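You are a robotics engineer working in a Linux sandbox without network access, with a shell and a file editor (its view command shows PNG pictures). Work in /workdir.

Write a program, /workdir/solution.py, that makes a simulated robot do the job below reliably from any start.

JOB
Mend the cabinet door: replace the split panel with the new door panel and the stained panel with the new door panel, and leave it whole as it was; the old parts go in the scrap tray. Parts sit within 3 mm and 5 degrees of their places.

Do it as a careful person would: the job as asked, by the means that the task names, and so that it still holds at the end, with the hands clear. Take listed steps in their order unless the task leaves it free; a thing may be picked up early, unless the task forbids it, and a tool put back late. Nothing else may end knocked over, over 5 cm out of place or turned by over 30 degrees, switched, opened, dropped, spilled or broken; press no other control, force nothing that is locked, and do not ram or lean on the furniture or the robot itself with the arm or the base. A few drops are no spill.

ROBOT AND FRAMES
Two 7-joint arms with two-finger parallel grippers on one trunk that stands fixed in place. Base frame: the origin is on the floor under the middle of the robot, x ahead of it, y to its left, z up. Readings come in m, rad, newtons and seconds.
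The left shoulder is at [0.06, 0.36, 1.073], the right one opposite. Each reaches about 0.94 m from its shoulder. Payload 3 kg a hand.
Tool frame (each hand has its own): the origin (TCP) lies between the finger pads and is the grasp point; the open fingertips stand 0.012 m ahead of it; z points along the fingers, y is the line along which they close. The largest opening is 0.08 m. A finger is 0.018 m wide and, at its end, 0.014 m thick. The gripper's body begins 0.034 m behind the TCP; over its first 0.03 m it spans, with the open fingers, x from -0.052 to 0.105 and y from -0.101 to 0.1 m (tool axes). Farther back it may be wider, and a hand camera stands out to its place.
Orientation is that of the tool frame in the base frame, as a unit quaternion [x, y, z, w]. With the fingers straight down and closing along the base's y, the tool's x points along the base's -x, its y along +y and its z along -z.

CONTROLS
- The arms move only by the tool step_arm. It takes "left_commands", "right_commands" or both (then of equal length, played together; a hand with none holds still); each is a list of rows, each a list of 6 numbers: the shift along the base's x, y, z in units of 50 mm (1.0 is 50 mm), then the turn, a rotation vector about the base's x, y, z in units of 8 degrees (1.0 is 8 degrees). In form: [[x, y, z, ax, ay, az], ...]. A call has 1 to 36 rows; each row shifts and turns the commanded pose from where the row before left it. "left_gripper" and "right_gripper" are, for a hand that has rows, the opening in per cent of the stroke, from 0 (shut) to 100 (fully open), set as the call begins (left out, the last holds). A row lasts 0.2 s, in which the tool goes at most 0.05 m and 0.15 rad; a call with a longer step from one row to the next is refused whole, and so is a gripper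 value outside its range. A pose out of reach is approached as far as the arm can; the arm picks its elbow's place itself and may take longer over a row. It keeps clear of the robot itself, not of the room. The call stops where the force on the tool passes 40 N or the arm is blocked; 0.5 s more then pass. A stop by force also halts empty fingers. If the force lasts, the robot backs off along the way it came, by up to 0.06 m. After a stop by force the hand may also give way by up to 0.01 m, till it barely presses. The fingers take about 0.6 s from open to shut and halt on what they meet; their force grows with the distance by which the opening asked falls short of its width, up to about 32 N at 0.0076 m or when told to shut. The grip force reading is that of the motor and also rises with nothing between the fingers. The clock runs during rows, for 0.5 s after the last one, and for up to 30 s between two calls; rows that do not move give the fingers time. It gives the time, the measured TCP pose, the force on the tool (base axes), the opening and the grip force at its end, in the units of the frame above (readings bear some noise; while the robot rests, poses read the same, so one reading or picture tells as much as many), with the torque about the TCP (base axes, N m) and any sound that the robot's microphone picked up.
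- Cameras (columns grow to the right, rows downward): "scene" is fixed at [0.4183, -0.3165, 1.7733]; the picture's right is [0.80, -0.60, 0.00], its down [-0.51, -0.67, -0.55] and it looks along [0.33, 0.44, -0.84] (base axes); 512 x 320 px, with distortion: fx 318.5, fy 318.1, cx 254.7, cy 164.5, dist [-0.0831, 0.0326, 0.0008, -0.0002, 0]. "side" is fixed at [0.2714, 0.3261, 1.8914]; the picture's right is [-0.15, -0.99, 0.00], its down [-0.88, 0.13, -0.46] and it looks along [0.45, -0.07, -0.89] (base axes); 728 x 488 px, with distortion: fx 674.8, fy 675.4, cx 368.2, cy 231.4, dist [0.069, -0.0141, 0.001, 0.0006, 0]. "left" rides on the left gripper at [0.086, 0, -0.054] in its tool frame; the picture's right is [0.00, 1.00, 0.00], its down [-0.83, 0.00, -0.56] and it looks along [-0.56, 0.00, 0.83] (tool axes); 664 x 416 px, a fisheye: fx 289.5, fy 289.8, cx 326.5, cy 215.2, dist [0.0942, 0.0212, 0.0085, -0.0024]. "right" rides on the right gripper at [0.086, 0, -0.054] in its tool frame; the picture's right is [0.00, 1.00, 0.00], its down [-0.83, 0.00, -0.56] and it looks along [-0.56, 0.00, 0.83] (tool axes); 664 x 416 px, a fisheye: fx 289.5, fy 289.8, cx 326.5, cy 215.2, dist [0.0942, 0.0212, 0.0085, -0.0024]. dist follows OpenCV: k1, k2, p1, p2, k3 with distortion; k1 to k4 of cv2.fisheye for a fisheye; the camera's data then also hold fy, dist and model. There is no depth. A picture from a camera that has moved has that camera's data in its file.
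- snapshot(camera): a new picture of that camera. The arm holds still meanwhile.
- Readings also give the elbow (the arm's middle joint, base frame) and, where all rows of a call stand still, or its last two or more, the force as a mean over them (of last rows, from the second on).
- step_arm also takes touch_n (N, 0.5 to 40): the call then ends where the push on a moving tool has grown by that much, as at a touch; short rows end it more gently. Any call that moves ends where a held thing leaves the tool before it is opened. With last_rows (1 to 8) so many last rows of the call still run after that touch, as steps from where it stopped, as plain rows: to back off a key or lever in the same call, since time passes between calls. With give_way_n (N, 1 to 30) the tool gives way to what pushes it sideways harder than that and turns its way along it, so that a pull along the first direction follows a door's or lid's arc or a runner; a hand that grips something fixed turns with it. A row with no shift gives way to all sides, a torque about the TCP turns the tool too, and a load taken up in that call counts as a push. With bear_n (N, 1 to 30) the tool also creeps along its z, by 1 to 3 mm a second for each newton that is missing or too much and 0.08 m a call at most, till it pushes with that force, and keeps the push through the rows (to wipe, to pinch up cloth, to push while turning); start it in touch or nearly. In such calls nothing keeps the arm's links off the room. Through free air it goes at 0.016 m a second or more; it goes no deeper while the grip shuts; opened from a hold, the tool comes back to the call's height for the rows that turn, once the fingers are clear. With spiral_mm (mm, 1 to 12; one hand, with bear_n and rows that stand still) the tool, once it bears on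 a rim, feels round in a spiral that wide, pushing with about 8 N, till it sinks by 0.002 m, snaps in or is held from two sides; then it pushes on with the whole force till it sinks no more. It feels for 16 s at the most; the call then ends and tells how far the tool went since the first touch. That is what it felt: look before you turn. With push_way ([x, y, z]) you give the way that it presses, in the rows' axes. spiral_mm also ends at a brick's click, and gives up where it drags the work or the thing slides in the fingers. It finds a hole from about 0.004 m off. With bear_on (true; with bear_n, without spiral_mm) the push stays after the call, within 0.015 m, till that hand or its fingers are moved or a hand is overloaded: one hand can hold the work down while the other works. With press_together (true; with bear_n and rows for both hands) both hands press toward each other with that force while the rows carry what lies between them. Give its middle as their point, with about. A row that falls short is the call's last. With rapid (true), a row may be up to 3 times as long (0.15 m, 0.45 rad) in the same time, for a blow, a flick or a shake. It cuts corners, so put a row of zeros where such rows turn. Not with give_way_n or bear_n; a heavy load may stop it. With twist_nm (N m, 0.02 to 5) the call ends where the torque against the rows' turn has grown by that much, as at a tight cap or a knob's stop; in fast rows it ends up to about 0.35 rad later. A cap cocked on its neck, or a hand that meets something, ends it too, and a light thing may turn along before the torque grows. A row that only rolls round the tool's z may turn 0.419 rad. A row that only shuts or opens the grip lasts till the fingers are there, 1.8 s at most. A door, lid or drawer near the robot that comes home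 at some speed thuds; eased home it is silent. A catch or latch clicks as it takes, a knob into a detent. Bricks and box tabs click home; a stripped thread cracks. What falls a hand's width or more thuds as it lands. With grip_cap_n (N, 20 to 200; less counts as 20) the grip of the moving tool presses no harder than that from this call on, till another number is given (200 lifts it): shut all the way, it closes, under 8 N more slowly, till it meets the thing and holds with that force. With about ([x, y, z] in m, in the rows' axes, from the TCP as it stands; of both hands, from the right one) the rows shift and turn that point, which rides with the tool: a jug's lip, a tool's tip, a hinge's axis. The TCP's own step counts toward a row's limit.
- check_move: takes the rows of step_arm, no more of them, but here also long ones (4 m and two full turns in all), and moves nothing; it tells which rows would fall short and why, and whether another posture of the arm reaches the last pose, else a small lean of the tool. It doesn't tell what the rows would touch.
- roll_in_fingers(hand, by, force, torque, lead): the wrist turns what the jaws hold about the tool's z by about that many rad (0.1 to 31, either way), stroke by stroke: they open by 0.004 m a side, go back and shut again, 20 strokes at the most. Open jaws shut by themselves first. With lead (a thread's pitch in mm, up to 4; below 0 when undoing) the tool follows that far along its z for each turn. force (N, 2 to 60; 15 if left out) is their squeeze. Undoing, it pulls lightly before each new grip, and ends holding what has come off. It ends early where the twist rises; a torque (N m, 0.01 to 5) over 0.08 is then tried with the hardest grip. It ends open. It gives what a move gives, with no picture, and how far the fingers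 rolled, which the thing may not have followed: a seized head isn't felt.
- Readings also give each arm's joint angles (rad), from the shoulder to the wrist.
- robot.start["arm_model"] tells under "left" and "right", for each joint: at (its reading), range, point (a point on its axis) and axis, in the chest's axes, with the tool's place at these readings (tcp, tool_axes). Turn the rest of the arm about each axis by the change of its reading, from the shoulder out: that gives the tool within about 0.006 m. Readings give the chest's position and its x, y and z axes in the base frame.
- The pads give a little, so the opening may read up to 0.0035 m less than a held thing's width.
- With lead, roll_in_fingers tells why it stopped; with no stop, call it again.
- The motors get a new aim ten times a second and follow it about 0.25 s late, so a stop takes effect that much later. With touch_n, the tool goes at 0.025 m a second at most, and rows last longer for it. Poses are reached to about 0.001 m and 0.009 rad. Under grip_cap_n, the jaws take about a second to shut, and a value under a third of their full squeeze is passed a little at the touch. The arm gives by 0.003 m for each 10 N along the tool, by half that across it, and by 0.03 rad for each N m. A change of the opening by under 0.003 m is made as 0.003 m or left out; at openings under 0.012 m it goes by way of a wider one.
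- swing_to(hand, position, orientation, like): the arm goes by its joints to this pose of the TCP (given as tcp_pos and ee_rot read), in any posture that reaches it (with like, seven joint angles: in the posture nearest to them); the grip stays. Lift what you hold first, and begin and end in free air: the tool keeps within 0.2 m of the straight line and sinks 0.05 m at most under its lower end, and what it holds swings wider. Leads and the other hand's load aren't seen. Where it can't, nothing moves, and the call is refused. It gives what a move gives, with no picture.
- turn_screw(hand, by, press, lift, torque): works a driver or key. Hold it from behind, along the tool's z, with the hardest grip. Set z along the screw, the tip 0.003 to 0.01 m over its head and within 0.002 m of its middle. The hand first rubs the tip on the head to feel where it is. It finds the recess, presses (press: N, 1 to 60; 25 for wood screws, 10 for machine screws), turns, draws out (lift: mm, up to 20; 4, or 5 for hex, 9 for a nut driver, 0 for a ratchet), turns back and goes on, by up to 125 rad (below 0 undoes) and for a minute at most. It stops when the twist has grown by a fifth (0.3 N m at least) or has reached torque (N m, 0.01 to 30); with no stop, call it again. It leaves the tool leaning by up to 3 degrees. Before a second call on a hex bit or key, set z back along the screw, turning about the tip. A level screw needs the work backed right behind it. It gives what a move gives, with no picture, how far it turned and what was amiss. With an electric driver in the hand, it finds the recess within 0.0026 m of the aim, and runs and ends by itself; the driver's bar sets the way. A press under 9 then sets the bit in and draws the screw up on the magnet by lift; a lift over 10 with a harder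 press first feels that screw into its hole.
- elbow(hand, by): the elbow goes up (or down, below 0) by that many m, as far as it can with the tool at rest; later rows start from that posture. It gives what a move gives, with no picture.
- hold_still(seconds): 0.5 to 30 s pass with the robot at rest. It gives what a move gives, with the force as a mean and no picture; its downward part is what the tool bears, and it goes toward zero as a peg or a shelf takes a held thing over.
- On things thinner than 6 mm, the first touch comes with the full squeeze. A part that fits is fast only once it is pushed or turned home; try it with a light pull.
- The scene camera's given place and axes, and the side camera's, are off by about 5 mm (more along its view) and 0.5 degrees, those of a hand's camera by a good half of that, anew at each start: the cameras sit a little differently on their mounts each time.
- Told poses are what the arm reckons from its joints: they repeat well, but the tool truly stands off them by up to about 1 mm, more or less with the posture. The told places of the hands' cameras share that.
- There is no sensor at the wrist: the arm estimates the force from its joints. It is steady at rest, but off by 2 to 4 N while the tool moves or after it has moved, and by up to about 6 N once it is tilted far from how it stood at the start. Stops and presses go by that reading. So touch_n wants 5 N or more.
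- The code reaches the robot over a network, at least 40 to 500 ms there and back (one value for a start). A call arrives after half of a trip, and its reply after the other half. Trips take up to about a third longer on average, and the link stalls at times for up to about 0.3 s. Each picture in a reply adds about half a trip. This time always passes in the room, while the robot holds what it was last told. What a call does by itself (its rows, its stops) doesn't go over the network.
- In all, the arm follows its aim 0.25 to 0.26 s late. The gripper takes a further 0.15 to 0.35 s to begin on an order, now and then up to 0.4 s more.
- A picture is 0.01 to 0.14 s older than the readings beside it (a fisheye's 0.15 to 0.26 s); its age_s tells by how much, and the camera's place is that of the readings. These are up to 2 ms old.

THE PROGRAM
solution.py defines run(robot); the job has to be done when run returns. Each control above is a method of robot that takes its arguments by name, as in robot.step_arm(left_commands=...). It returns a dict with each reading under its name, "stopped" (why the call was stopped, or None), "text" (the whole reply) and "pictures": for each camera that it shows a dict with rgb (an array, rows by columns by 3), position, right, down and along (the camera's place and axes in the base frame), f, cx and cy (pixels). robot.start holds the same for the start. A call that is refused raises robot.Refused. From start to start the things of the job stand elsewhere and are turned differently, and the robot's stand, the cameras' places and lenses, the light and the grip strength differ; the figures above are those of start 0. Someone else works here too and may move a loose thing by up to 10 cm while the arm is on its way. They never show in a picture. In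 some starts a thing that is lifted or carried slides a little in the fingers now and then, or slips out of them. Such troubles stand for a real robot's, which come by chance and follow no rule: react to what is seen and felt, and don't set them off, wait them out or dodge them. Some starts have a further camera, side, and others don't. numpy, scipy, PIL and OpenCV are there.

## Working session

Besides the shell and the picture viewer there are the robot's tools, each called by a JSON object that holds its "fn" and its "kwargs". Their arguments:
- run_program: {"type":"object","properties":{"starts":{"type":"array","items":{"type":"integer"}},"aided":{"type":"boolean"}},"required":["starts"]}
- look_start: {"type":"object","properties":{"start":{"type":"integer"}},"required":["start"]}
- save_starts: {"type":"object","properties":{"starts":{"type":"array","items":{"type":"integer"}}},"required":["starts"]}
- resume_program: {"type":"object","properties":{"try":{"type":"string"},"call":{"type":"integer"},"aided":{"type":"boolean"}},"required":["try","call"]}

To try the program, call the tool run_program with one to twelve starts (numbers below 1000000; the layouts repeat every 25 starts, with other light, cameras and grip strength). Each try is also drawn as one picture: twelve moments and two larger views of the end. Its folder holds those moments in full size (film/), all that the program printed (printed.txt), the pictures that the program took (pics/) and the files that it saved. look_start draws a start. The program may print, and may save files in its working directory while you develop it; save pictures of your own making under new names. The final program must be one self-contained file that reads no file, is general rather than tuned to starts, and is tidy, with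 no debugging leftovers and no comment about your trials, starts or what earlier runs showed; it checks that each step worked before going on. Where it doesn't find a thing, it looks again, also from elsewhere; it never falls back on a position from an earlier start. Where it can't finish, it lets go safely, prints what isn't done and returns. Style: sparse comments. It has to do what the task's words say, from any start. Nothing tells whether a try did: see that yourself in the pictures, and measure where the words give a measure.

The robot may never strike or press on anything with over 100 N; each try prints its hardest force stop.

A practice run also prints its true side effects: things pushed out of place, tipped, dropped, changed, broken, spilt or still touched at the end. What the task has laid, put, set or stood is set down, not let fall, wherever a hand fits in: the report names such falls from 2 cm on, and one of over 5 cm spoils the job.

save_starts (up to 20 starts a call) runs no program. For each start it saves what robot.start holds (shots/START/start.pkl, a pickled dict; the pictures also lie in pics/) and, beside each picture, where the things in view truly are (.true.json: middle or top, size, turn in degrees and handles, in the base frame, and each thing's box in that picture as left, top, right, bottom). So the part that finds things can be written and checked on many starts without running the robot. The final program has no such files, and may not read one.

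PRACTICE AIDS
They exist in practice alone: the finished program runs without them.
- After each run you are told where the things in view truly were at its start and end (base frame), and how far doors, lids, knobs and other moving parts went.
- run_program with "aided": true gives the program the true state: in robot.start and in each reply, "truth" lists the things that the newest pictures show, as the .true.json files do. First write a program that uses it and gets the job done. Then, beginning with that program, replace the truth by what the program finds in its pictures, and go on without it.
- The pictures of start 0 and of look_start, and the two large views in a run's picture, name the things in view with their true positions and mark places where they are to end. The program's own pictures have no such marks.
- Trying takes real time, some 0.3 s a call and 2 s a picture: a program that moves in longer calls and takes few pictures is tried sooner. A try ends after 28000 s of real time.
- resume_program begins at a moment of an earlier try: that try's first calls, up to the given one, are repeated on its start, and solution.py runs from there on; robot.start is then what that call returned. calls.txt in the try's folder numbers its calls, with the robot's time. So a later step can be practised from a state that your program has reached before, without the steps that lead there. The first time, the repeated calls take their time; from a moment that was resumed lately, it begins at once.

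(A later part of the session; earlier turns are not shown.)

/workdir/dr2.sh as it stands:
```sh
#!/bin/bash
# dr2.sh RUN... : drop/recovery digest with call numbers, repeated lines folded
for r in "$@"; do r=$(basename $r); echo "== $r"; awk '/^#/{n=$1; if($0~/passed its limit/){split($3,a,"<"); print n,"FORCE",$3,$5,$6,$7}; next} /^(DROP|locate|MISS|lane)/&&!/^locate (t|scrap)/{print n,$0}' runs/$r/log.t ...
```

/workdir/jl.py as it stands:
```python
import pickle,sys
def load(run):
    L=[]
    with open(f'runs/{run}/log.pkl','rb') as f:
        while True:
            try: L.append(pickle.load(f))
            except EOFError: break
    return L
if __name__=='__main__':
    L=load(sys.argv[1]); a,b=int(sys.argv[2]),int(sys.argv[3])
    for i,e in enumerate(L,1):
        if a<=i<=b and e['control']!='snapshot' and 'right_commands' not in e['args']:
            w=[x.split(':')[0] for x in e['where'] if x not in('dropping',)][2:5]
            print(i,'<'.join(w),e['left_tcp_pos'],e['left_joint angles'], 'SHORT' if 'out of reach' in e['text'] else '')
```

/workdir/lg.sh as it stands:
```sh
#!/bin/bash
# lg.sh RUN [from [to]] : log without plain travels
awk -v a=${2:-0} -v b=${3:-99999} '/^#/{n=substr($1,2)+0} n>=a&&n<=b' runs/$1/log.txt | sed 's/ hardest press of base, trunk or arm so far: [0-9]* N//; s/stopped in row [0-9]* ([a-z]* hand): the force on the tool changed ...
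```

{"fn": "run_program", "kwargs": {"starts": [0,1,2,3,4,5,6,7,8,9,10,19], "aided": true}}

```text
start 0: the program ran to its end; ended at 873 s after 365 calls; force stops 0; side effects: none; picture: runs/080_start0/film.png
truly, at the start (base frame, m): door rail middle [0.71, 0.29, 0.911], turned -90.0 degrees; door panel middle [0.708, 0.621, 0.802], turned -108.0 degrees; door panel middle [0.765, 0.603, 0.802], turned -108.0 degrees; door panel middle [0.71, 0.189, 0.841], turned -90.0 degrees; walnut peg middle [0.7, 0.449, 0.911], turned -90.0 degrees; walnut peg middle [0.7, 0.131, 0.911], turned -90.0 degrees; split panel middle [0.71, 0.391, 0.841], turned -90.0 degrees; stained panel middle [0.71, 0.29, 0.841], turned -90.0 degrees; scrap tray inside top [0.727, -0.075, 0.746], turned -102.0 degrees; panelled door frame middle [0.71, 0.29, 0.842], turned -90.0 degrees; panel stand middle [0.737, 0.612, 0.764], turned -108.0 degrees
truly, at the end (base frame, m): door rail middle [0.709, 0.289, 0.911], turned -90.0 degrees; door panel middle [0.71, 0.39, 0.841], turned -90.0 degrees; door panel middle [0.709, 0.289, 0.841], turned -90.0 degrees; door panel middle [0.71, 0.187, 0.841], turned -90.0 degrees; walnut peg middle [0.7, 0.448, 0.911], turned -90.0 degrees; walnut peg middle [0.7, 0.13, 0.911], turned -90.0 degrees; split panel middle [0.744, -0.128, 0.752], turned -102.0 degrees; stained panel middle [0.759, -0.034, 0.752], turned -101.0 degrees; scrap tray inside top [0.727, -0.075, 0.746], turned -102.0 degrees; panelled door frame middle [0.71, 0.289, 0.842], turned -90.0 degrees; scrap tray middle [0.727, -0.075, 0.757], turned -102.0 degrees; leaflet middle [1.065, -0.01, 0.873], turned -78.0 degrees

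start 1: the program ran to its end; ended at 740 s after 268 calls; force stops 0; side effects: none; picture: runs/080_start1/film.png
truly, at the start (base frame, m): door rail middle [0.71, 0.29, 0.911], turned -90.0 degrees; door panel middle [0.723, 0.619, 0.802], turned -105.0 degrees; door panel middle [0.781, 0.603, 0.802], turned -105.0 degrees; door panel middle [0.71, 0.189, 0.841], turned -90.0 degrees; walnut peg middle [0.7, 0.449, 0.911], turned -90.0 degrees; walnut peg middle [0.7, 0.131, 0.911], turned -90.0 degrees; split panel middle [0.71, 0.391, 0.841], turned -90.0 degrees; stained panel middle [0.71, 0.29, 0.841], turned -90.0 degrees; scrap tray inside top [0.72, -0.099, 0.746], turned -108.0 degrees; scrap tray middle [0.72, -0.099, 0.757], turned -108.0 degrees
truly, at the end (base frame, m): door rail middle [0.71, 0.289, 0.911], turned -90.0 degrees; door panel middle [0.71, 0.39, 0.841], turned -90.0 degrees; door panel middle [0.71, 0.288, 0.841], turned -90.0 degrees; door panel middle [0.71, 0.188, 0.841], turned -90.0 degrees; walnut peg middle [0.7, 0.448, 0.911], turned -90.0 degrees; walnut peg middle [0.7, 0.13, 0.911], turned -90.0 degrees; split panel middle [0.733, -0.151, 0.752], turned 72.0 degrees; stained panel middle [0.757, -0.063, 0.752], turned -108.0 degrees; scrap tray inside top [0.72, -0.099, 0.746], turned -108.0 degrees; panelled door frame middle [0.71, 0.289, 0.842], turned -90.0 degrees; scrap tray middle [0.72, -0.099, 0.757], turned -108.0 degrees; leaflet middle [1.045, -0.02, 0.873], turned -106.0 degrees

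start 2: the program ran to its end; ended at 750 s after 264 calls; force stops 0; side effects: none; picture: runs/080_start2/film.png
truly, at the start (base frame, m): door rail middle [0.71, 0.29, 0.911], turned -90.0 degrees; door panel middle [0.688, 0.573, 0.802], turned -105.0 degrees; door panel middle [0.746, 0.557, 0.802], turned -105.0 degrees; door panel middle [0.71, 0.189, 0.841], turned -90.0 degrees; walnut peg middle [0.7, 0.449, 0.911], turned -90.0 degrees; walnut peg middle [0.7, 0.131, 0.911], turned -90.0 degrees; split panel middle [0.71, 0.391, 0.841], turned -90.0 degrees; stained panel middle [0.71, 0.29, 0.841], turned -90.0 degrees; scrap tray inside top [0.702, -0.037, 0.746], turned -107.0 degrees; scrap tray middle [0.702, -0.037, 0.757], turned -107.0 degrees; panelled door frame middle [0.71, 0.29, 0.842], turned -90.0 degrees; leaflet middle [0.958, -0.017, 0.873], turned -90.0 degrees
truly, at the end (base frame, m): door rail middle [0.71, 0.29, 0.911], turned -90.0 degrees; door panel middle [0.71, 0.39, 0.841], turned -90.0 degrees; door panel middle [0.71, 0.29, 0.841], turned -90.0 degrees; door panel middle [0.71, 0.189, 0.841], turned -90.0 degrees; walnut peg middle [0.7, 0.449, 0.911], turned -90.0 degrees; walnut peg middle [0.7, 0.131, 0.911], turned -90.0 degrees; split panel middle [0.714, -0.099, 0.758], turned -107.0 degrees; stained panel middle [0.72, -0.04, 0.752], turned -107.0 degrees; scrap tray inside top [0.702, -0.037, 0.746], turned -107.0 degrees; scrap tray middle [0.702, -0.037, 0.757], turned -107.0 degrees; leaflet middle [0.958, -0.017, 0.873], turned -90.0 degrees; panelled door frame middle [0.71, 0.29, 0.842], turned -90.0 degrees

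start 3: the program ran to its end; ended at 817 s after 264 calls; force stops 0; side effects: door split on the floor; door peg2 on the floor; picture: runs/080_start3/film.png
truly, at the start (base frame, m): door rail middle [0.71, 0.29, 0.911], turned -90.0 degrees; door panel middle [0.685, 0.587, 0.802], turned -69.0 degrees; door panel middle [0.741, 0.609, 0.802], turned -69.0 degrees; door panel middle [0.71, 0.189, 0.841], turned -90.0 degrees; walnut peg middle [0.7, 0.449, 0.911], turned -90.0 degrees; walnut peg middle [0.7, 0.131, 0.911], turned -90.0 degrees; split panel middle [0.71, 0.391, 0.841], turned -90.0 degrees; stained panel middle [0.71, 0.29, 0.841], turned -90.0 degrees; scrap tray inside top [0.712, -0.067, 0.746], turned -117.0 degrees; scrap tray middle [0.712, -0.067, 0.757], turned -117.0 degrees; panelled door frame middle [0.71, 0.29, 0.842], turned -90.0 degrees
truly, at the end (base frame, m): door rail middle [0.709, 0.289, 0.911], turned -90.0 degrees; door panel middle [0.709, 0.391, 0.841], turned -90.0 degrees; door panel middle [0.709, 0.29, 0.841], turned -90.0 degrees; door panel middle [0.71, 0.188, 0.841], turned -90.0 degrees; walnut peg middle [0.7, 0.448, 0.911], turned -90.0 degrees; walnut peg middle [0.521, 0.31, 0.007], turned 92.0 degrees; split panel middle [0.49, 0.39, 0.006], turned 60.0 degrees; stained panel middle [0.755, -0.036, 0.752], turned -117.0 degrees; scrap tray inside top [0.712, -0.067, 0.746], turned -117.0 degrees; scrap tray middle [0.712, -0.067, 0.757], turned -117.0 degrees; panelled door frame middle [0.71, 0.289, 0.842], turned -90.0 degrees
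Stopped because a part is nowhere to be seen. Not done: put the second peg back, scrap the split panel.

start 4: the program ran to its end; ended at 1106 s after 337 calls; force stops 1, the hardest at 40 N; side effects: none; picture: runs/080_start4/film.png
truly, at the start (base frame, m): door rail middle [0.71, 0.24, 0.911], turned -90.0 degrees; door panel middle [0.631, 0.537, 0.802], turned -119.0 degrees; door panel middle [0.684, 0.509, 0.802], turned -119.0 degrees; door panel middle [0.71, 0.139, 0.841], turned -90.0 degrees; walnut peg middle [0.7, 0.399, 0.911], turned -90.0 degrees; walnut peg middle [0.7, 0.081, 0.911], turned -90.0 degrees; split panel middle [0.71, 0.341, 0.841], turned -90.0 degrees; stained panel middle [0.71, 0.24, 0.841], turned -90.0 degrees; scrap tray inside top [0.745, -0.09, 0.746], turned -82.0 degrees
truly, at the end (base frame, m): door rail middle [0.71, 0.24, 0.911], turned -90.0 degrees; door panel middle [0.71, 0.341, 0.841], turned -90.0 degrees; door panel middle [0.71, 0.24, 0.841], turned -90.0 degrees; door panel middle [0.71, 0.139, 0.841], turned -90.0 degrees; walnut peg middle [0.7, 0.399, 0.911], turned -90.0 degrees; walnut peg middle [0.7, 0.081, 0.911], turned -90.0 degrees; split panel middle [0.773, -0.083, 0.752], turned -82.0 degrees; stained panel middle [0.756, -0.155, 0.789], turned 133.0 degrees; scrap tray inside top [0.745, -0.09, 0.746], turned -82.0 degrees; scrap tray middle [0.745, -0.09, 0.757], turned -82.0 degrees; panelled door frame middle [0.71, 0.24, 0.842], turned -90.0 degrees
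Stopped because a part is nowhere to be seen. Not done: scrap the stained panel, scrap the split panel.

start 5: the program ran to its end; ended at 777 s after 267 calls; force stops 1, the hardest at 40 N; side effects: none; picture: runs/080_start5/film.png
truly, at the start (base frame, m): door rail middle [0.71, 0.29, 0.911], turned -90.0 degrees; door panel middle [0.639, 0.554, 0.802], turned -78.0 degrees; door panel middle [0.698, 0.566, 0.802], turned -78.0 degrees; door panel middle [0.71, 0.189, 0.841], turned -90.0 degrees; walnut peg middle [0.7, 0.449, 0.911], turned -90.0 degrees; walnut peg middle [0.7, 0.131, 0.911], turned -90.0 degrees; split panel middle [0.71, 0.391, 0.841], turned -90.0 degrees; stained panel middle [0.71, 0.29, 0.841], turned -90.0 degrees; scrap tray inside top [0.789, -0.047, 0.746], turned -75.0 degrees; panel stand middle [0.668, 0.56, 0.764], turned -78.0 degrees; panelled door frame middle [0.71, 0.29, 0.842], turned -90.0 degrees
truly, at the end (base frame, m): door rail middle [0.709, 0.289, 0.911], turned -90.0 degrees; door panel middle [0.71, 0.39, 0.841], turned -90.0 degrees; door panel middle [0.71, 0.289, 0.841], turned -90.0 degrees; door panel middle [0.71, 0.188, 0.841], turned -90.0 degrees; walnut peg middle [0.7, 0.448, 0.911], turned -90.0 degrees; walnut peg middle [0.7, 0.13, 0.911], turned -90.0 degrees; split panel middle [0.811, -0.022, 0.763], turned -74.0 degrees; stained panel middle [0.79, 0.002, 0.752], turned -75.0 degrees; scrap tray inside top [0.789, -0.047, 0.746], turned -75.0 degrees; scrap tray middle [0.789, -0.047, 0.757], turned -75.0 degrees; leaflet middle [1.084, 0.006, 0.873], turned -102.0 degrees; panelled door frame middle [0.71, 0.289, 0.842], turned -90.0 degrees

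start 6: the program ran to its end; ended at 796 s after 274 calls; force stops 0; side effects: door stained on the floor; door stained was dropped, not set down; picture: runs/080_start6/film.png
truly, at the start (base frame, m): door rail middle [0.71, 0.29, 0.911], turned -90.0 degrees; door panel middle [0.646, 0.574, 0.802], turned -61.0 degrees; door panel middle [0.698, 0.603, 0.802], turned -61.0 degrees; door panel middle [0.71, 0.189, 0.841], turned -90.0 degrees; walnut peg middle [0.7, 0.449, 0.911], turned -90.0 degrees; walnut peg middle [0.7, 0.131, 0.911], turned -90.0 degrees; split panel middle [0.71, 0.391, 0.841], turned -90.0 degrees; stained panel middle [0.71, 0.29, 0.841], turned -90.0 degrees; scrap tray inside top [0.692, -0.076, 0.746], turned -73.0 degrees; panel stand middle [0.672, 0.588, 0.764], turned -61.0 degrees; panelled door frame middle [0.71, 0.29, 0.842], turned -90.0 degrees
truly, at the end (base frame, m): door rail middle [0.71, 0.289, 0.911], turned -90.0 degrees; door panel middle [0.709, 0.391, 0.841], turned -90.0 degrees; door panel middle [0.71, 0.29, 0.841], turned -90.0 degrees; door panel middle [0.71, 0.188, 0.841], turned -90.0 degrees; walnut peg middle [0.7, 0.448, 0.911], turned -90.0 degrees; walnut peg middle [0.7, 0.13, 0.911], turned -89.0 degrees; split panel middle [0.7, -0.025, 0.752], turned 103.0 degrees; stained panel middle [-0.206, 0.18, 0.027], turned -42.0 degrees; scrap tray inside top [0.692, -0.076, 0.746], turned -73.0 degrees; scrap tray middle [0.692, -0.076, 0.757], turned -73.0 degrees; panelled door frame middle [0.71, 0.289, 0.842], turned -90.0 degrees; leaflet middle [0.951, -0.02, 0.873], turned -83.0 degrees
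Stopped because a part is nowhere to be seen. Not done: scrap the stained panel.

start 7: the program ran to its end; ended at 947 s after 276 calls; force stops 0; side effects: door stained on the floor; door stained was dropped, not set down; picture: runs/080_start7/film.png
truly, at the start (base frame, m): door rail middle [0.71, 0.29, 0.911], turned -90.0 degrees; door panel middle [0.648, 0.61, 0.802], turned -71.0 degrees; door panel middle [0.705, 0.629, 0.802], turned -71.0 degrees; door panel middle [0.71, 0.189, 0.841], turned -90.0 degrees; walnut peg middle [0.7, 0.449, 0.911], turned -90.0 degrees; walnut peg middle [0.7, 0.131, 0.911], turned -90.0 degrees; split panel middle [0.71, 0.391, 0.841], turned -90.0 degrees; stained panel middle [0.71, 0.29, 0.841], turned -90.0 degrees; scrap tray inside top [0.723, -0.094, 0.746], turned -103.0 degrees; scrap tray middle [0.723, -0.094, 0.757], turned -103.0 degrees; panelled door frame middle [0.71, 0.29, 0.842], turned -90.0 degrees
truly, at the end (base frame, m): 
Stopped because a part is nowhere to be seen. Not done: scrap the stained panel.

start 8: the program ran to its end; ended at 686 s after 253 calls; force stops 0; side effects: none; picture: runs/080_start8/film.png
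truly, at the start (base frame, m): door rail middle [0.71, 0.24, 0.911], turned -90.0 degrees; door panel middle [0.792, 0.558, 0.802], turned -111.0 degrees; door panel middle [0.848, 0.536, 0.802], turned -111.0 degrees; door panel middle [0.71, 0.139, 0.841], turned -90.0 degrees; walnut peg middle [0.7, 0.399, 0.911], turned -90.0 degrees; walnut peg middle [0.7, 0.081, 0.911], turned -90.0 degrees; split panel middle [0.71, 0.341, 0.841], turned -90.0 degrees; stained panel middle [0.71, 0.24, 0.841], turned -90.0 degrees; scrap tray inside top [0.732, -0.105, 0.746], turned -77.0 degrees; panelled door frame middle [0.71, 0.24, 0.842], turned -90.0 degrees
truly, at the end (base frame, m): door rail middle [0.71, 0.24, 0.911], turned -90.0 degrees; door panel middle [0.71, 0.341, 0.841], turned -90.0 degrees; door panel middle [0.71, 0.24, 0.841], turned -90.0 degrees; door panel middle [0.71, 0.139, 0.841], turned -90.0 degrees; walnut peg middle [0.7, 0.399, 0.911], turned -90.0 degrees; walnut peg middle [0.7, 0.081, 0.911], turned -90.0 degrees; split panel middle [0.757, -0.1, 0.752], turned 98.0 degrees; stained panel middle [0.747, -0.043, 0.758], turned -79.0 degrees; scrap tray inside top [0.732, -0.105, 0.746], turned -77.0 degrees; panelled door frame middle [0.71, 0.24, 0.842], turned -90.0 degrees

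start 9: the program ran to its end; ended at 692 s after 293 calls; force stops 1, the hardest at 40 N; side effects: none; picture: runs/080_start9/film.png
truly, at the start (base frame, m): door rail middle [0.71, 0.24, 0.911], turned -90.0 degrees; door panel middle [0.622, 0.544, 0.802], turned -60.0 degrees; door panel middle [0.674, 0.573, 0.802], turned -60.0 degrees; door panel middle [0.71, 0.139, 0.841], turned -90.0 degrees; walnut peg middle [0.7, 0.399, 0.911], turned -90.0 degrees; walnut peg middle [0.7, 0.081, 0.911], turned -90.0 degrees; split panel middle [0.71, 0.341, 0.841], turned -90.0 degrees; stained panel middle [0.71, 0.24, 0.841], turned -90.0 degrees; scrap tray inside top [0.792, -0.088, 0.746], turned -82.0 degrees; scrap tray middle [0.792, -0.088, 0.757], turned -82.0 degrees; panelled door frame middle [0.71, 0.24, 0.842], turned -90.0 degrees
truly, at the end (base frame, m): door rail middle [0.71, 0.239, 0.911], turned -90.0 degrees; door panel middle [0.71, 0.34, 0.841], turned -90.0 degrees; door panel middle [0.71, 0.239, 0.841], turned -90.0 degrees; door panel middle [0.71, 0.138, 0.841], turned -90.0 degrees; walnut peg middle [0.7, 0.398, 0.911], turned -90.0 degrees; walnut peg middle [0.7, 0.08, 0.911], turned -90.0 degrees; split panel middle [0.669, 0.582, 0.802], turned -61.0 degrees; stained panel middle [0.81, -0.054, 0.752], turned -91.0 degrees; scrap tray inside top [0.792, -0.088, 0.746], turned -82.0 degrees; panel stand middle [0.648, 0.559, 0.764], turned -61.0 degrees; panelled door frame middle [0.71, 0.239, 0.842], turned -90.0 degrees
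Stopped because the arm did not get where it was sent. Not done: scrap the split panel.

start 10: the program ran to its end; ended at 606 s after 211 calls; force stops 2, the hardest at 46 N; side effects: none; picture: runs/080_start10/film.png
truly, at the start (base frame, m): door rail middle [0.71, 0.24, 0.911], turned -90.0 degrees; door panel middle [0.705, 0.525, 0.802], turned -112.0 degrees; door panel middle [0.761, 0.502, 0.802], turned -112.0 degrees; door panel middle [0.71, 0.139, 0.841], turned -90.0 degrees; walnut peg middle [0.7, 0.399, 0.911], turned -90.0 degrees; walnut peg middle [0.7, 0.081, 0.911], turned -90.0 degrees; split panel middle [0.71, 0.341, 0.841], turned -90.0 degrees; stained panel middle [0.71, 0.24, 0.841], turned -90.0 degrees; scrap tray inside top [0.711, -0.131, 0.746], turned -93.0 degrees; panelled door frame middle [0.71, 0.24, 0.842], turned -90.0 degrees
truly, at the end (base frame, m): door rail middle [0.582, 0.241, 0.761], turned -90.0 degrees; door panel middle [0.71, 0.342, 0.841], turned -90.0 degrees; door panel middle [0.71, 0.241, 0.841], turned -90.0 degrees; door panel middle [0.71, 0.139, 0.841], turned -90.0 degrees; walnut peg middle [0.611, 0.464, 0.747], turned -91.0 degrees; walnut peg middle [0.612, 0.018, 0.747], turned -91.0 degrees; split panel middle [0.734, -0.085, 0.752], turned 84.0 degrees; stained panel middle [0.646, 0.242, 0.756], turned -90.0 degrees; scrap tray inside top [0.711, -0.131, 0.746], turned -93.0 degrees; panelled door frame middle [0.71, 0.24, 0.842], turned -90.0 degrees; panel stand middle [0.733, 0.514, 0.764], turned -112.0 degrees
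Stopped because the fingers missed the part. Not done: put the rail back, put the first peg back, put the second peg back, check the door, scrap the stained panel.

start 19: the program ran to its end; ended at 749 s after 289 calls; force stops 1, the hardest at 40 N; side effects: none; picture: runs/080_start19/film.png
truly, at the start (base frame, m): door rail middle [0.71, 0.34, 0.911], turned -90.0 degrees; door panel middle [0.678, 0.665, 0.802], turned -109.0 degrees; door panel middle [0.735, 0.646, 0.802], turned -109.0 degrees; door panel middle [0.71, 0.239, 0.841], turned -90.0 degrees; walnut peg middle [0.7, 0.499, 0.911], turned -90.0 degrees; walnut peg middle [0.7, 0.181, 0.911], turned -90.0 degrees; split panel middle [0.71, 0.441, 0.841], turned -90.0 degrees; stained panel middle [0.71, 0.34, 0.841], turned -90.0 degrees; scrap tray inside top [0.676, -0.033, 0.746], turned -99.0 degrees; scrap tray middle [0.676, -0.033, 0.757], turned -99.0 degrees; panelled door frame middle [0.71, 0.34, 0.842], turned -90.0 degrees
truly, at the end (base frame, m): door rail middle [0.709, 0.339, 0.911], turned -90.0 degrees; door panel middle [0.709, 0.44, 0.841], turned -90.0 degrees; door panel middle [0.71, 0.339, 0.841], turned -90.0 degrees; door panel middle [0.71, 0.237, 0.841], turned -90.0 degrees; walnut peg middle [0.7, 0.498, 0.911], turned -90.0 degrees; walnut peg middle [0.7, 0.18, 0.911], turned -90.0 degrees; split panel middle [0.705, 0.011, 0.752], turned 78.0 degrees; stained panel middle [0.696, -0.086, 0.752], turned -99.0 degrees; scrap tray inside top [0.676, -0.033, 0.746], turned -99.0 degrees; scrap tray middle [0.676, -0.033, 0.757], turned -99.0 degrees; leaflet middle [0.967, -0.005, 0.873], turned -107.0 degrees; panelled door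 frame middle [0.71, 0.339, 0.842], turned -90.0 degrees
```

```bash
cd /workdir; for s in 0 1 2 5 8 19; do N=40 W=80 ./dr2.sh runs/080_start$s | grep -v 'lane\|alike\|groove\|slipped' | head -3; done; for s in 3 4 6 7 9 10; do N=40 ./dr2.sh runs/080_start$s | grep -v 'lane\|groove' | head -15; done
```

```text
== 080_start0
#73 DROP scrap the split panel [0.6199, 0.1692, 0.8757] 0.0
#80 locate pale 3 0.92 [ 628 199 786 -114 24 115.4]
== 080_start1
#73 DROP scrap the split panel [0.6195, 0.114, 0.876] 0.0
#81 locate pale 3 0.95 [608 136 782 90 51 -92.4]
== 080_start2
#73 DROP scrap the split panel [0.6387, 0.2977, 0.9234] 0.0
#81 locate pale 3 0.21 [724 387 841 -4 -10 -1.3]
== 080_start5
#73 DROP scrap the split panel [0.6395, 0.295, 0.8756] 0.0
#81 locate pale 3 0.54 [632 274 750 0 77 -0.9]
== 080_start8
#117 DROP scrap the stained panel [0.6391, 0.2405, 0.8761] 0.0
#125 locate pale 3 0.88 [610 274 774 -1 129 0.7]
== 080_start19
#118 DROP scrap the stained panel [0.6374, 0.219, 0.8751] 0.0
#125 locate pale 3 0.85 [ 637 264 790 -111 33 102.8]
== 080_start3
#74 DROP scrap the split panel [0.6184, 0.1157, 0.8762] 0.0
#74 MISS scrap a part slipped out of the fingers
#81 locate pale 3 0.86 [617 96 749 73 62 -65 ]
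#81 MISS waits a fallen panel has to wait till the rail is off the bench
#188 MISS fit_peg a part lies where the fingers cannot take it
   (+7 alike)
#188 MISS waits a part lies where the fingers cannot take it
#198 locate pale 3 0.88 [617 97 749 -73 65 61.7]
#198 locate drag left 7 7 [ 7 2 -13 27 4 -157.8] [617 97 739 0 0 88.8] [565 157 739 0 0 43.8]
#206 locate drag left 2 2 [ -0 0 -10 0 0 0 ] [569 139 739 0 0 53.4] [564 139 739 0 0 38.4]
#214 locate brink left 19 [530 115 746 50 93 93.1] [ -0 12 -42 11 -11 89.4]
#223 MISS scrap a part slipped out of the fingers
#230 locate pale 3 0 [ 571 -201 801 102 59 -42.6]
#232 locate pale 4 0.11 [693 571 802 0 2 21.5]
== 080_start4
#73 DROP scrap the split panel [0.6398, 0.2475, 0.8744] 0.0
#74 MISS scrap a part slipped out of the fingers
#81 locate pale 3 0.46 [ 597 -249 800 84 80 -65.1]
#83 locate pale 4 0.36 [ 597 -245 803 84 80 -65.6]
#85 locate pale 5 0.15 [519 266 787 -1 147 -6.9]
#87 locate pale 6 0.16 [520 267 785 -0 148 0.1]
#89 locate pale 7 0.18 [517 197 786 2 145 9.8]
#91 locate pale 8 0.18 [514 193 775 3 139 10.8]
#93 locate pale 9 0.18 [518 103 786 0 147 2.3]
#93 MISS waits a part is nowhere to be seen
#130 MISS scrap a part slipped out of the fingers
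#137 locate pale 3 0.17 [706 242 947 -14 -5 -10.7]
#139 locate pale 4 0.17 [701 247 949 -11 -9 -3 ]
#141 locate pale 5 0.74 [614 159 769 -42 99 98.1]
== 080_start6
   (+1 alike)
#118 DROP scrap the stained panel [0.6376, 0.0509, 0.8755] 0.0
#118 MISS scrap a part slipped out of the fingers
#126 locate pale 3 0.22 [ 854 135 804 -97 -110 59.5]
#128 locate pale 4 0.32 [ 680 -250 802 111 103 -45.1]
#130 locate pale 5 0.32 [ 684 -261 794 -8 50 74 ]
#132 locate pale 6 0.33 [ 669 -238 811 22 77 63.8]
#134 locate pale 7 0.43 [738 320 781 -39 105 100.8]
#136 locate pale 8 0.47 [742 325 778 -35 114 99.8]
#139 locate pale 9 0.35 [741 328 780 -36 110 103 ]
#139 MISS waits a part is nowhere to be seen
#206 locate brown 1 0.88 [ 609 236 746 -0 -0 -105 ]
#219 MISS fit_peg a peg had to be taken anew
#227 MISS fit_peg the fingers missed the part
== 080_start7
#53 MISS lift_rail a part slipped out of the fingers
#58 locate red 3 0.93 [673 287 802 0 -0 -0.6]
   (+1 alike)
#120 DROP scrap the stained panel [0.6383, 0.1971, 0.9142] 0.0
#120 MISS scrap a part slipped out of the fingers
#127 locate pale 3 0.33 [716 286 849 2 -6 0.6]
#129 locate pale 4 0.24 [ 602 678 840 -106 47 100.7]
#131 locate pale 5 0.22 [511 195 777 -1 136 -4.3]
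#133 locate pale 6 0.26 [510 195 777 -1 136 -5.2]
#135 locate pale 7 0.26 [510 194 777 -2 136 -5.7]
#137 locate pale 8 0.22 [510 195 777 -2 136 -6.1]
#139 locate pale 9 0.22 [523 170 787 -0 153 -0.7]
#139 MISS waits a part is nowhere to be seen
#158 locate drag left 10 10 [ -8 0 -13 0 20 0.] [673 287 739 0 0 179.5] [583 287 739 0 0 179.5]
== 080_start9
#75 DROP scrap the split panel [0.6209, 0.1735, 0.8746] 0.0
#75 MISS scrap a part slipped out of the fingers
#82 locate pale 3 0.96 [641 194 764 74 40 -66.2]
#82 MISS waits a fallen panel has to wait till the rail is off the bench
#220 locate pale 3 0.95 [643 195 764 -79 73 44.1]
#220 locate drag left 6 6 [ 3 -17 -13 -27 23 97.1] [643 195 738 -0 -0 -99.3] [593 195 738 -0 -0 -99.
#226 FORCE move<drag<retrieve [0.6249, 0.1999, 0.7731]
#227 locate drag left 6 6 [ -0 0 -10 -0 -0 -100 ] [ 632 192 738 -0 -0 -108.7] [ 582 192 738 -0 -0 -1
#237 locate drag left 5 5 [ -0 0 -10 -0 0 -60 ] [ 598 191 738 -0 -0 -107.5] [ 565 191 738 -0 -0 -137
#245 locate brink left 19 [530 169 745 52 91 91 ] [ 0 -12 42 -119 119 15.7]
#255 MISS scrap the arm did not get where it was sent
   (+7 alike)
#283 MISS waits the arm did not get where it was sent
== 080_start10
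#120 DROP scrap the stained panel [0.6388, 0.2395, 0.8739] 0.0
#121 MISS scrap a part slipped out of the fingers
#128 locate pale 3 0.41 [ 596 -247 804 84 79 -64.4]
#130 locate pale 4 0.25 [ 758 66 890 53 -58 -156.4]
#132 locate pale 5 0.24 [ 589 -235 811 120 49 -103.5]
#134 locate pale 6 0.18 [763 80 890 -37 98 114.2]
#136 locate pale 7 0.28 [ 590 -229 814 97 71 -72 ]
#138 locate pale 8 0.32 [779 -80 808 -28 109 107.7]
#140 locate pale 9 0.31 [781 -65 808 -26 106 114.1]
#140 MISS waits a part is nowhere to be seen
#163 FORCE move<travel<grasp [0.5886, 0.2407, 0.8149]
#166 MISS fit_rail the fingers missed the part
#170 FORCE move<grasp<pick [0.5955, 0.2416, 0.81]
#173 MISS fit_rail the fingers missed the part
```

```bash
cd /workdir; for r in $(ls runs | awk -F_ '$1>=73'); do f=runs/$r/log.txt; [ -f $f ] && awk -v r=$r '/^locate brink/{s=r" "$4" "substr($0,index($0,"] [")+2,22); on=1; g=""; next} on&&/^#/{for(i=1;i<=NF;i++) if($i=="g") g=g" "$(i+1)*1000; if($0~/held thing/) g=g" LOST"; if(++on>12){print s,"|",g; on=0}}' $f; done | sed 's/  */ /g'; ./lg.sh 080_start3 214 224 | cut -c1-150; ./lg.sh 080_start9 245 258 | cut -c1-150; python3 jl.py 080_start9 250 258
```

```text
073_start117 21 [ 0. 0. -37.5 -11 | 34 34 11.3 11.3 11.3 11.3 11.3 11.3 11.3 11.3 11.3 11.3
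076_start14 19 [ 0. 12. -42.5 11 | 33.9 33.9 33.9 11.2 11.2 11.2 11.2 11.2 11.2 11.2 11.2 11.2
076_start15 18 [ 0. 0. 37.5 | 33.9 33.9 11.3 11.3 11.3 11.3 11.3 11.3 11.3 11.3 11.3 30.4
076_start18 26 [ 0. 0. 42.5 | 33.9 33.9 11.5 11.5 11.2 11.2 11.2 11.2 11.2 11.2 11.2 30.1
076_start19 18 [ 0. 12. -37.5 11 | 33.9 33.9 11.2 11.2 11.2 11.2 11.2 11.2 0 LOST 0 79.4 79.4
076_start20 17 [ 0. 12. -37.5 11 | 33.8 33.8 33.8 11.7 11.7 11.6 11.6 11.6 11.6 11.6 11.6 11.6
079_start10 18 [ 0. -12. -37.5 -11 | 33.8 33.8 11.6 11.6 11.6 11.6 11.6 11.6 11.6 11.6 11.6 11.6
079_start8 26 [ 0. -0. 42.5 | 33.9 33.9 11.5 11.5 11.5 11.5 11.5 11.5 11.5 11.5 11.5 30.4
080_start0 17 [ -0. -0. 32.5 | 33.6 33.6 11.5 11.5 11.5 11.5 11.5 11.5 11.5 30.5 55.4 79.5
080_start1 17 [ 0. -12. 32.5 | 33.7 33.7 11.4 11.4 11.4 11.4 11.4 11.4 11.4 29.7 54.6 79.6
080_start19 19 [ 0. 12. 37.5 127 | 33.9 33.9 33.9 11.2 11.2 11.2 11.2 11.2 11.2 11.2 30.4 55.4
080_start2 24 [ 0. 0. 42.5 | 33.6 33.6 11.3 11.3 10.8 10.8 10.1 10.1 10.1 5.8 29.8 54.7
080_start3 19 [ -0. 12. -42.5 11 | 33.9 33.9 33.9 11.2 11.2 11.2 11.2 0 LOST 80 80 80 80
080_start4 18 [ 0. 12. -37.5 11 | 34 34 34 34 11.6 11.6 11.6 11.6 11.6 11.6 11.6 29.6
080_start5 18 [ -0. 0. 32.5 | 34 34 11.5 11.5 11.5 11.5 11.5 11.5 11.5 11.5 30.3 55.5
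080_start9 19 [ 0. -12. 42.5 | 34.1 34.1 11.2 11.2 11.2 11.2 11.2 11.2 11.2 11.2 11.2 11.2
#214 589s move<travel<drag l [0.5669, 0.1395, 0.8152] F [0.5, 0.7, -2.1] g 0.04
locate brink left 19 [530.5 115.5 746.6 50.1 93.1 93.1] [ -0. 12. -42.5 11.8 -11.8 89.4]
#218 604s move<take_at_brink<retrieve l [0.5314, 0.1158, 0.7469] F [-0.6, 6.3, 5.6] g 0.0339
#219 605s move<grip<take_at_brink l [0.5313, 0.1158, 0.7469] F [-0.7, 6.6, 6.1] g 0.0112
#220 609s move<shove<take_at_brink l [0.533, 0.1161, 0.8571] F [0.0, 6.2, 3.5] g 0.0112
lane 0.075 True
#223 621s move<travel<carry_low l [0.6273, 0.2669, 0.9176] F [-0.3, 1.4, 0.3] g 0.0 stopped in row 12 (left hand) the held thing left the tool
MISS scrap a part slipped out of the fingers
#224 624s move<travel<go l [0.5813, -0.0174, 0.9405] F [-0.7, 0.9, 0.4] g 0.08 heard thud, thud
locate tray not in it
#245 610s move<travel<drag l [0.5679, 0.1908, 0.814] F [-0.9, -0.9, 1.2] g 0.04
locate brink left 19 [530.4 169.4 745.7 52.1 91. 91. ] [ 0. -12. 42.5 -119.3 119.3 15.7]
#248 621s move<take_at_brink<retrieve l [0.531, 0.1685, 0.7453] F [-5.5, -0.3, -0.2] g 0.0341
#249 622s move<grip<take_at_brink l [0.5311, 0.169, 0.7458] F [-4.1, -0.5, 0.3] g 0.0112
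#250 626s move<shove<take_at_brink l [0.5325, 0.1692, 0.8562] F [-4.0, -0.8, 0.1] g 0.0112
locate scrap 0.029 [66. 0. 18. 0. 0. 0.] 0.7
#255 639s move<back_off<go l [0.7168, 0.009, 1.0775] F [-1.1, -1.5, 0.5] g 0.0112
MISS scrap the arm did not get where it was sent
locate scrap 0.029 [66. 0. 18. 0. 0. 0.] 0.7
250 take_at_brink<retrieve<pick [0.5325, 0.1692, 0.8562] [1.848, 1.031, -1.035, 2.372, -1.358, 0.75, 1.375] 
251 go<approach<scrap [0.5314, 0.1687, 1.078] [2.388, -0.073, -1.808, 2.028, -0.536, 1.41, -0.787] 
252 go<approach<scrap [0.7134, 0.0096, 1.0782] [2.862, -1.11, -1.618, 1.354, -1.475, 1.585, -0.428] SHORT
253 go<approach<scrap [0.7156, 0.0082, 1.0752] [2.862, -1.136, -1.597, 1.353, -1.503, 1.588, -0.424] SHORT
254 go<approach<scrap [0.7168, 0.0079, 1.0729] [2.855, -1.14, -1.6, 1.363, -1.511, 1.574, -0.415] SHORT
255 go<approach<scrap [0.7168, 0.009, 1.0775] [2.855, -1.133, -1.597, 1.36, -1.506, 1.58, -0.419] SHORT
256 go<approach<scrap [0.7193, 0.0081, 1.074] [2.855, -1.141, -1.6, 1.356, -1.511, 1.566, -0.419] SHORT
257 go<approach<scrap [0.7205, 0.0072, 1.0712] [2.861, -1.143, -1.604, 1.353, -1.513, 1.564, -0.419] SHORT
258 go<approach<scrap [0.7229, 0.007, 1.0688] [2.855, -1.147, -1.607, 1.358, -1.522, 1.548, -0.414] SHORT
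```

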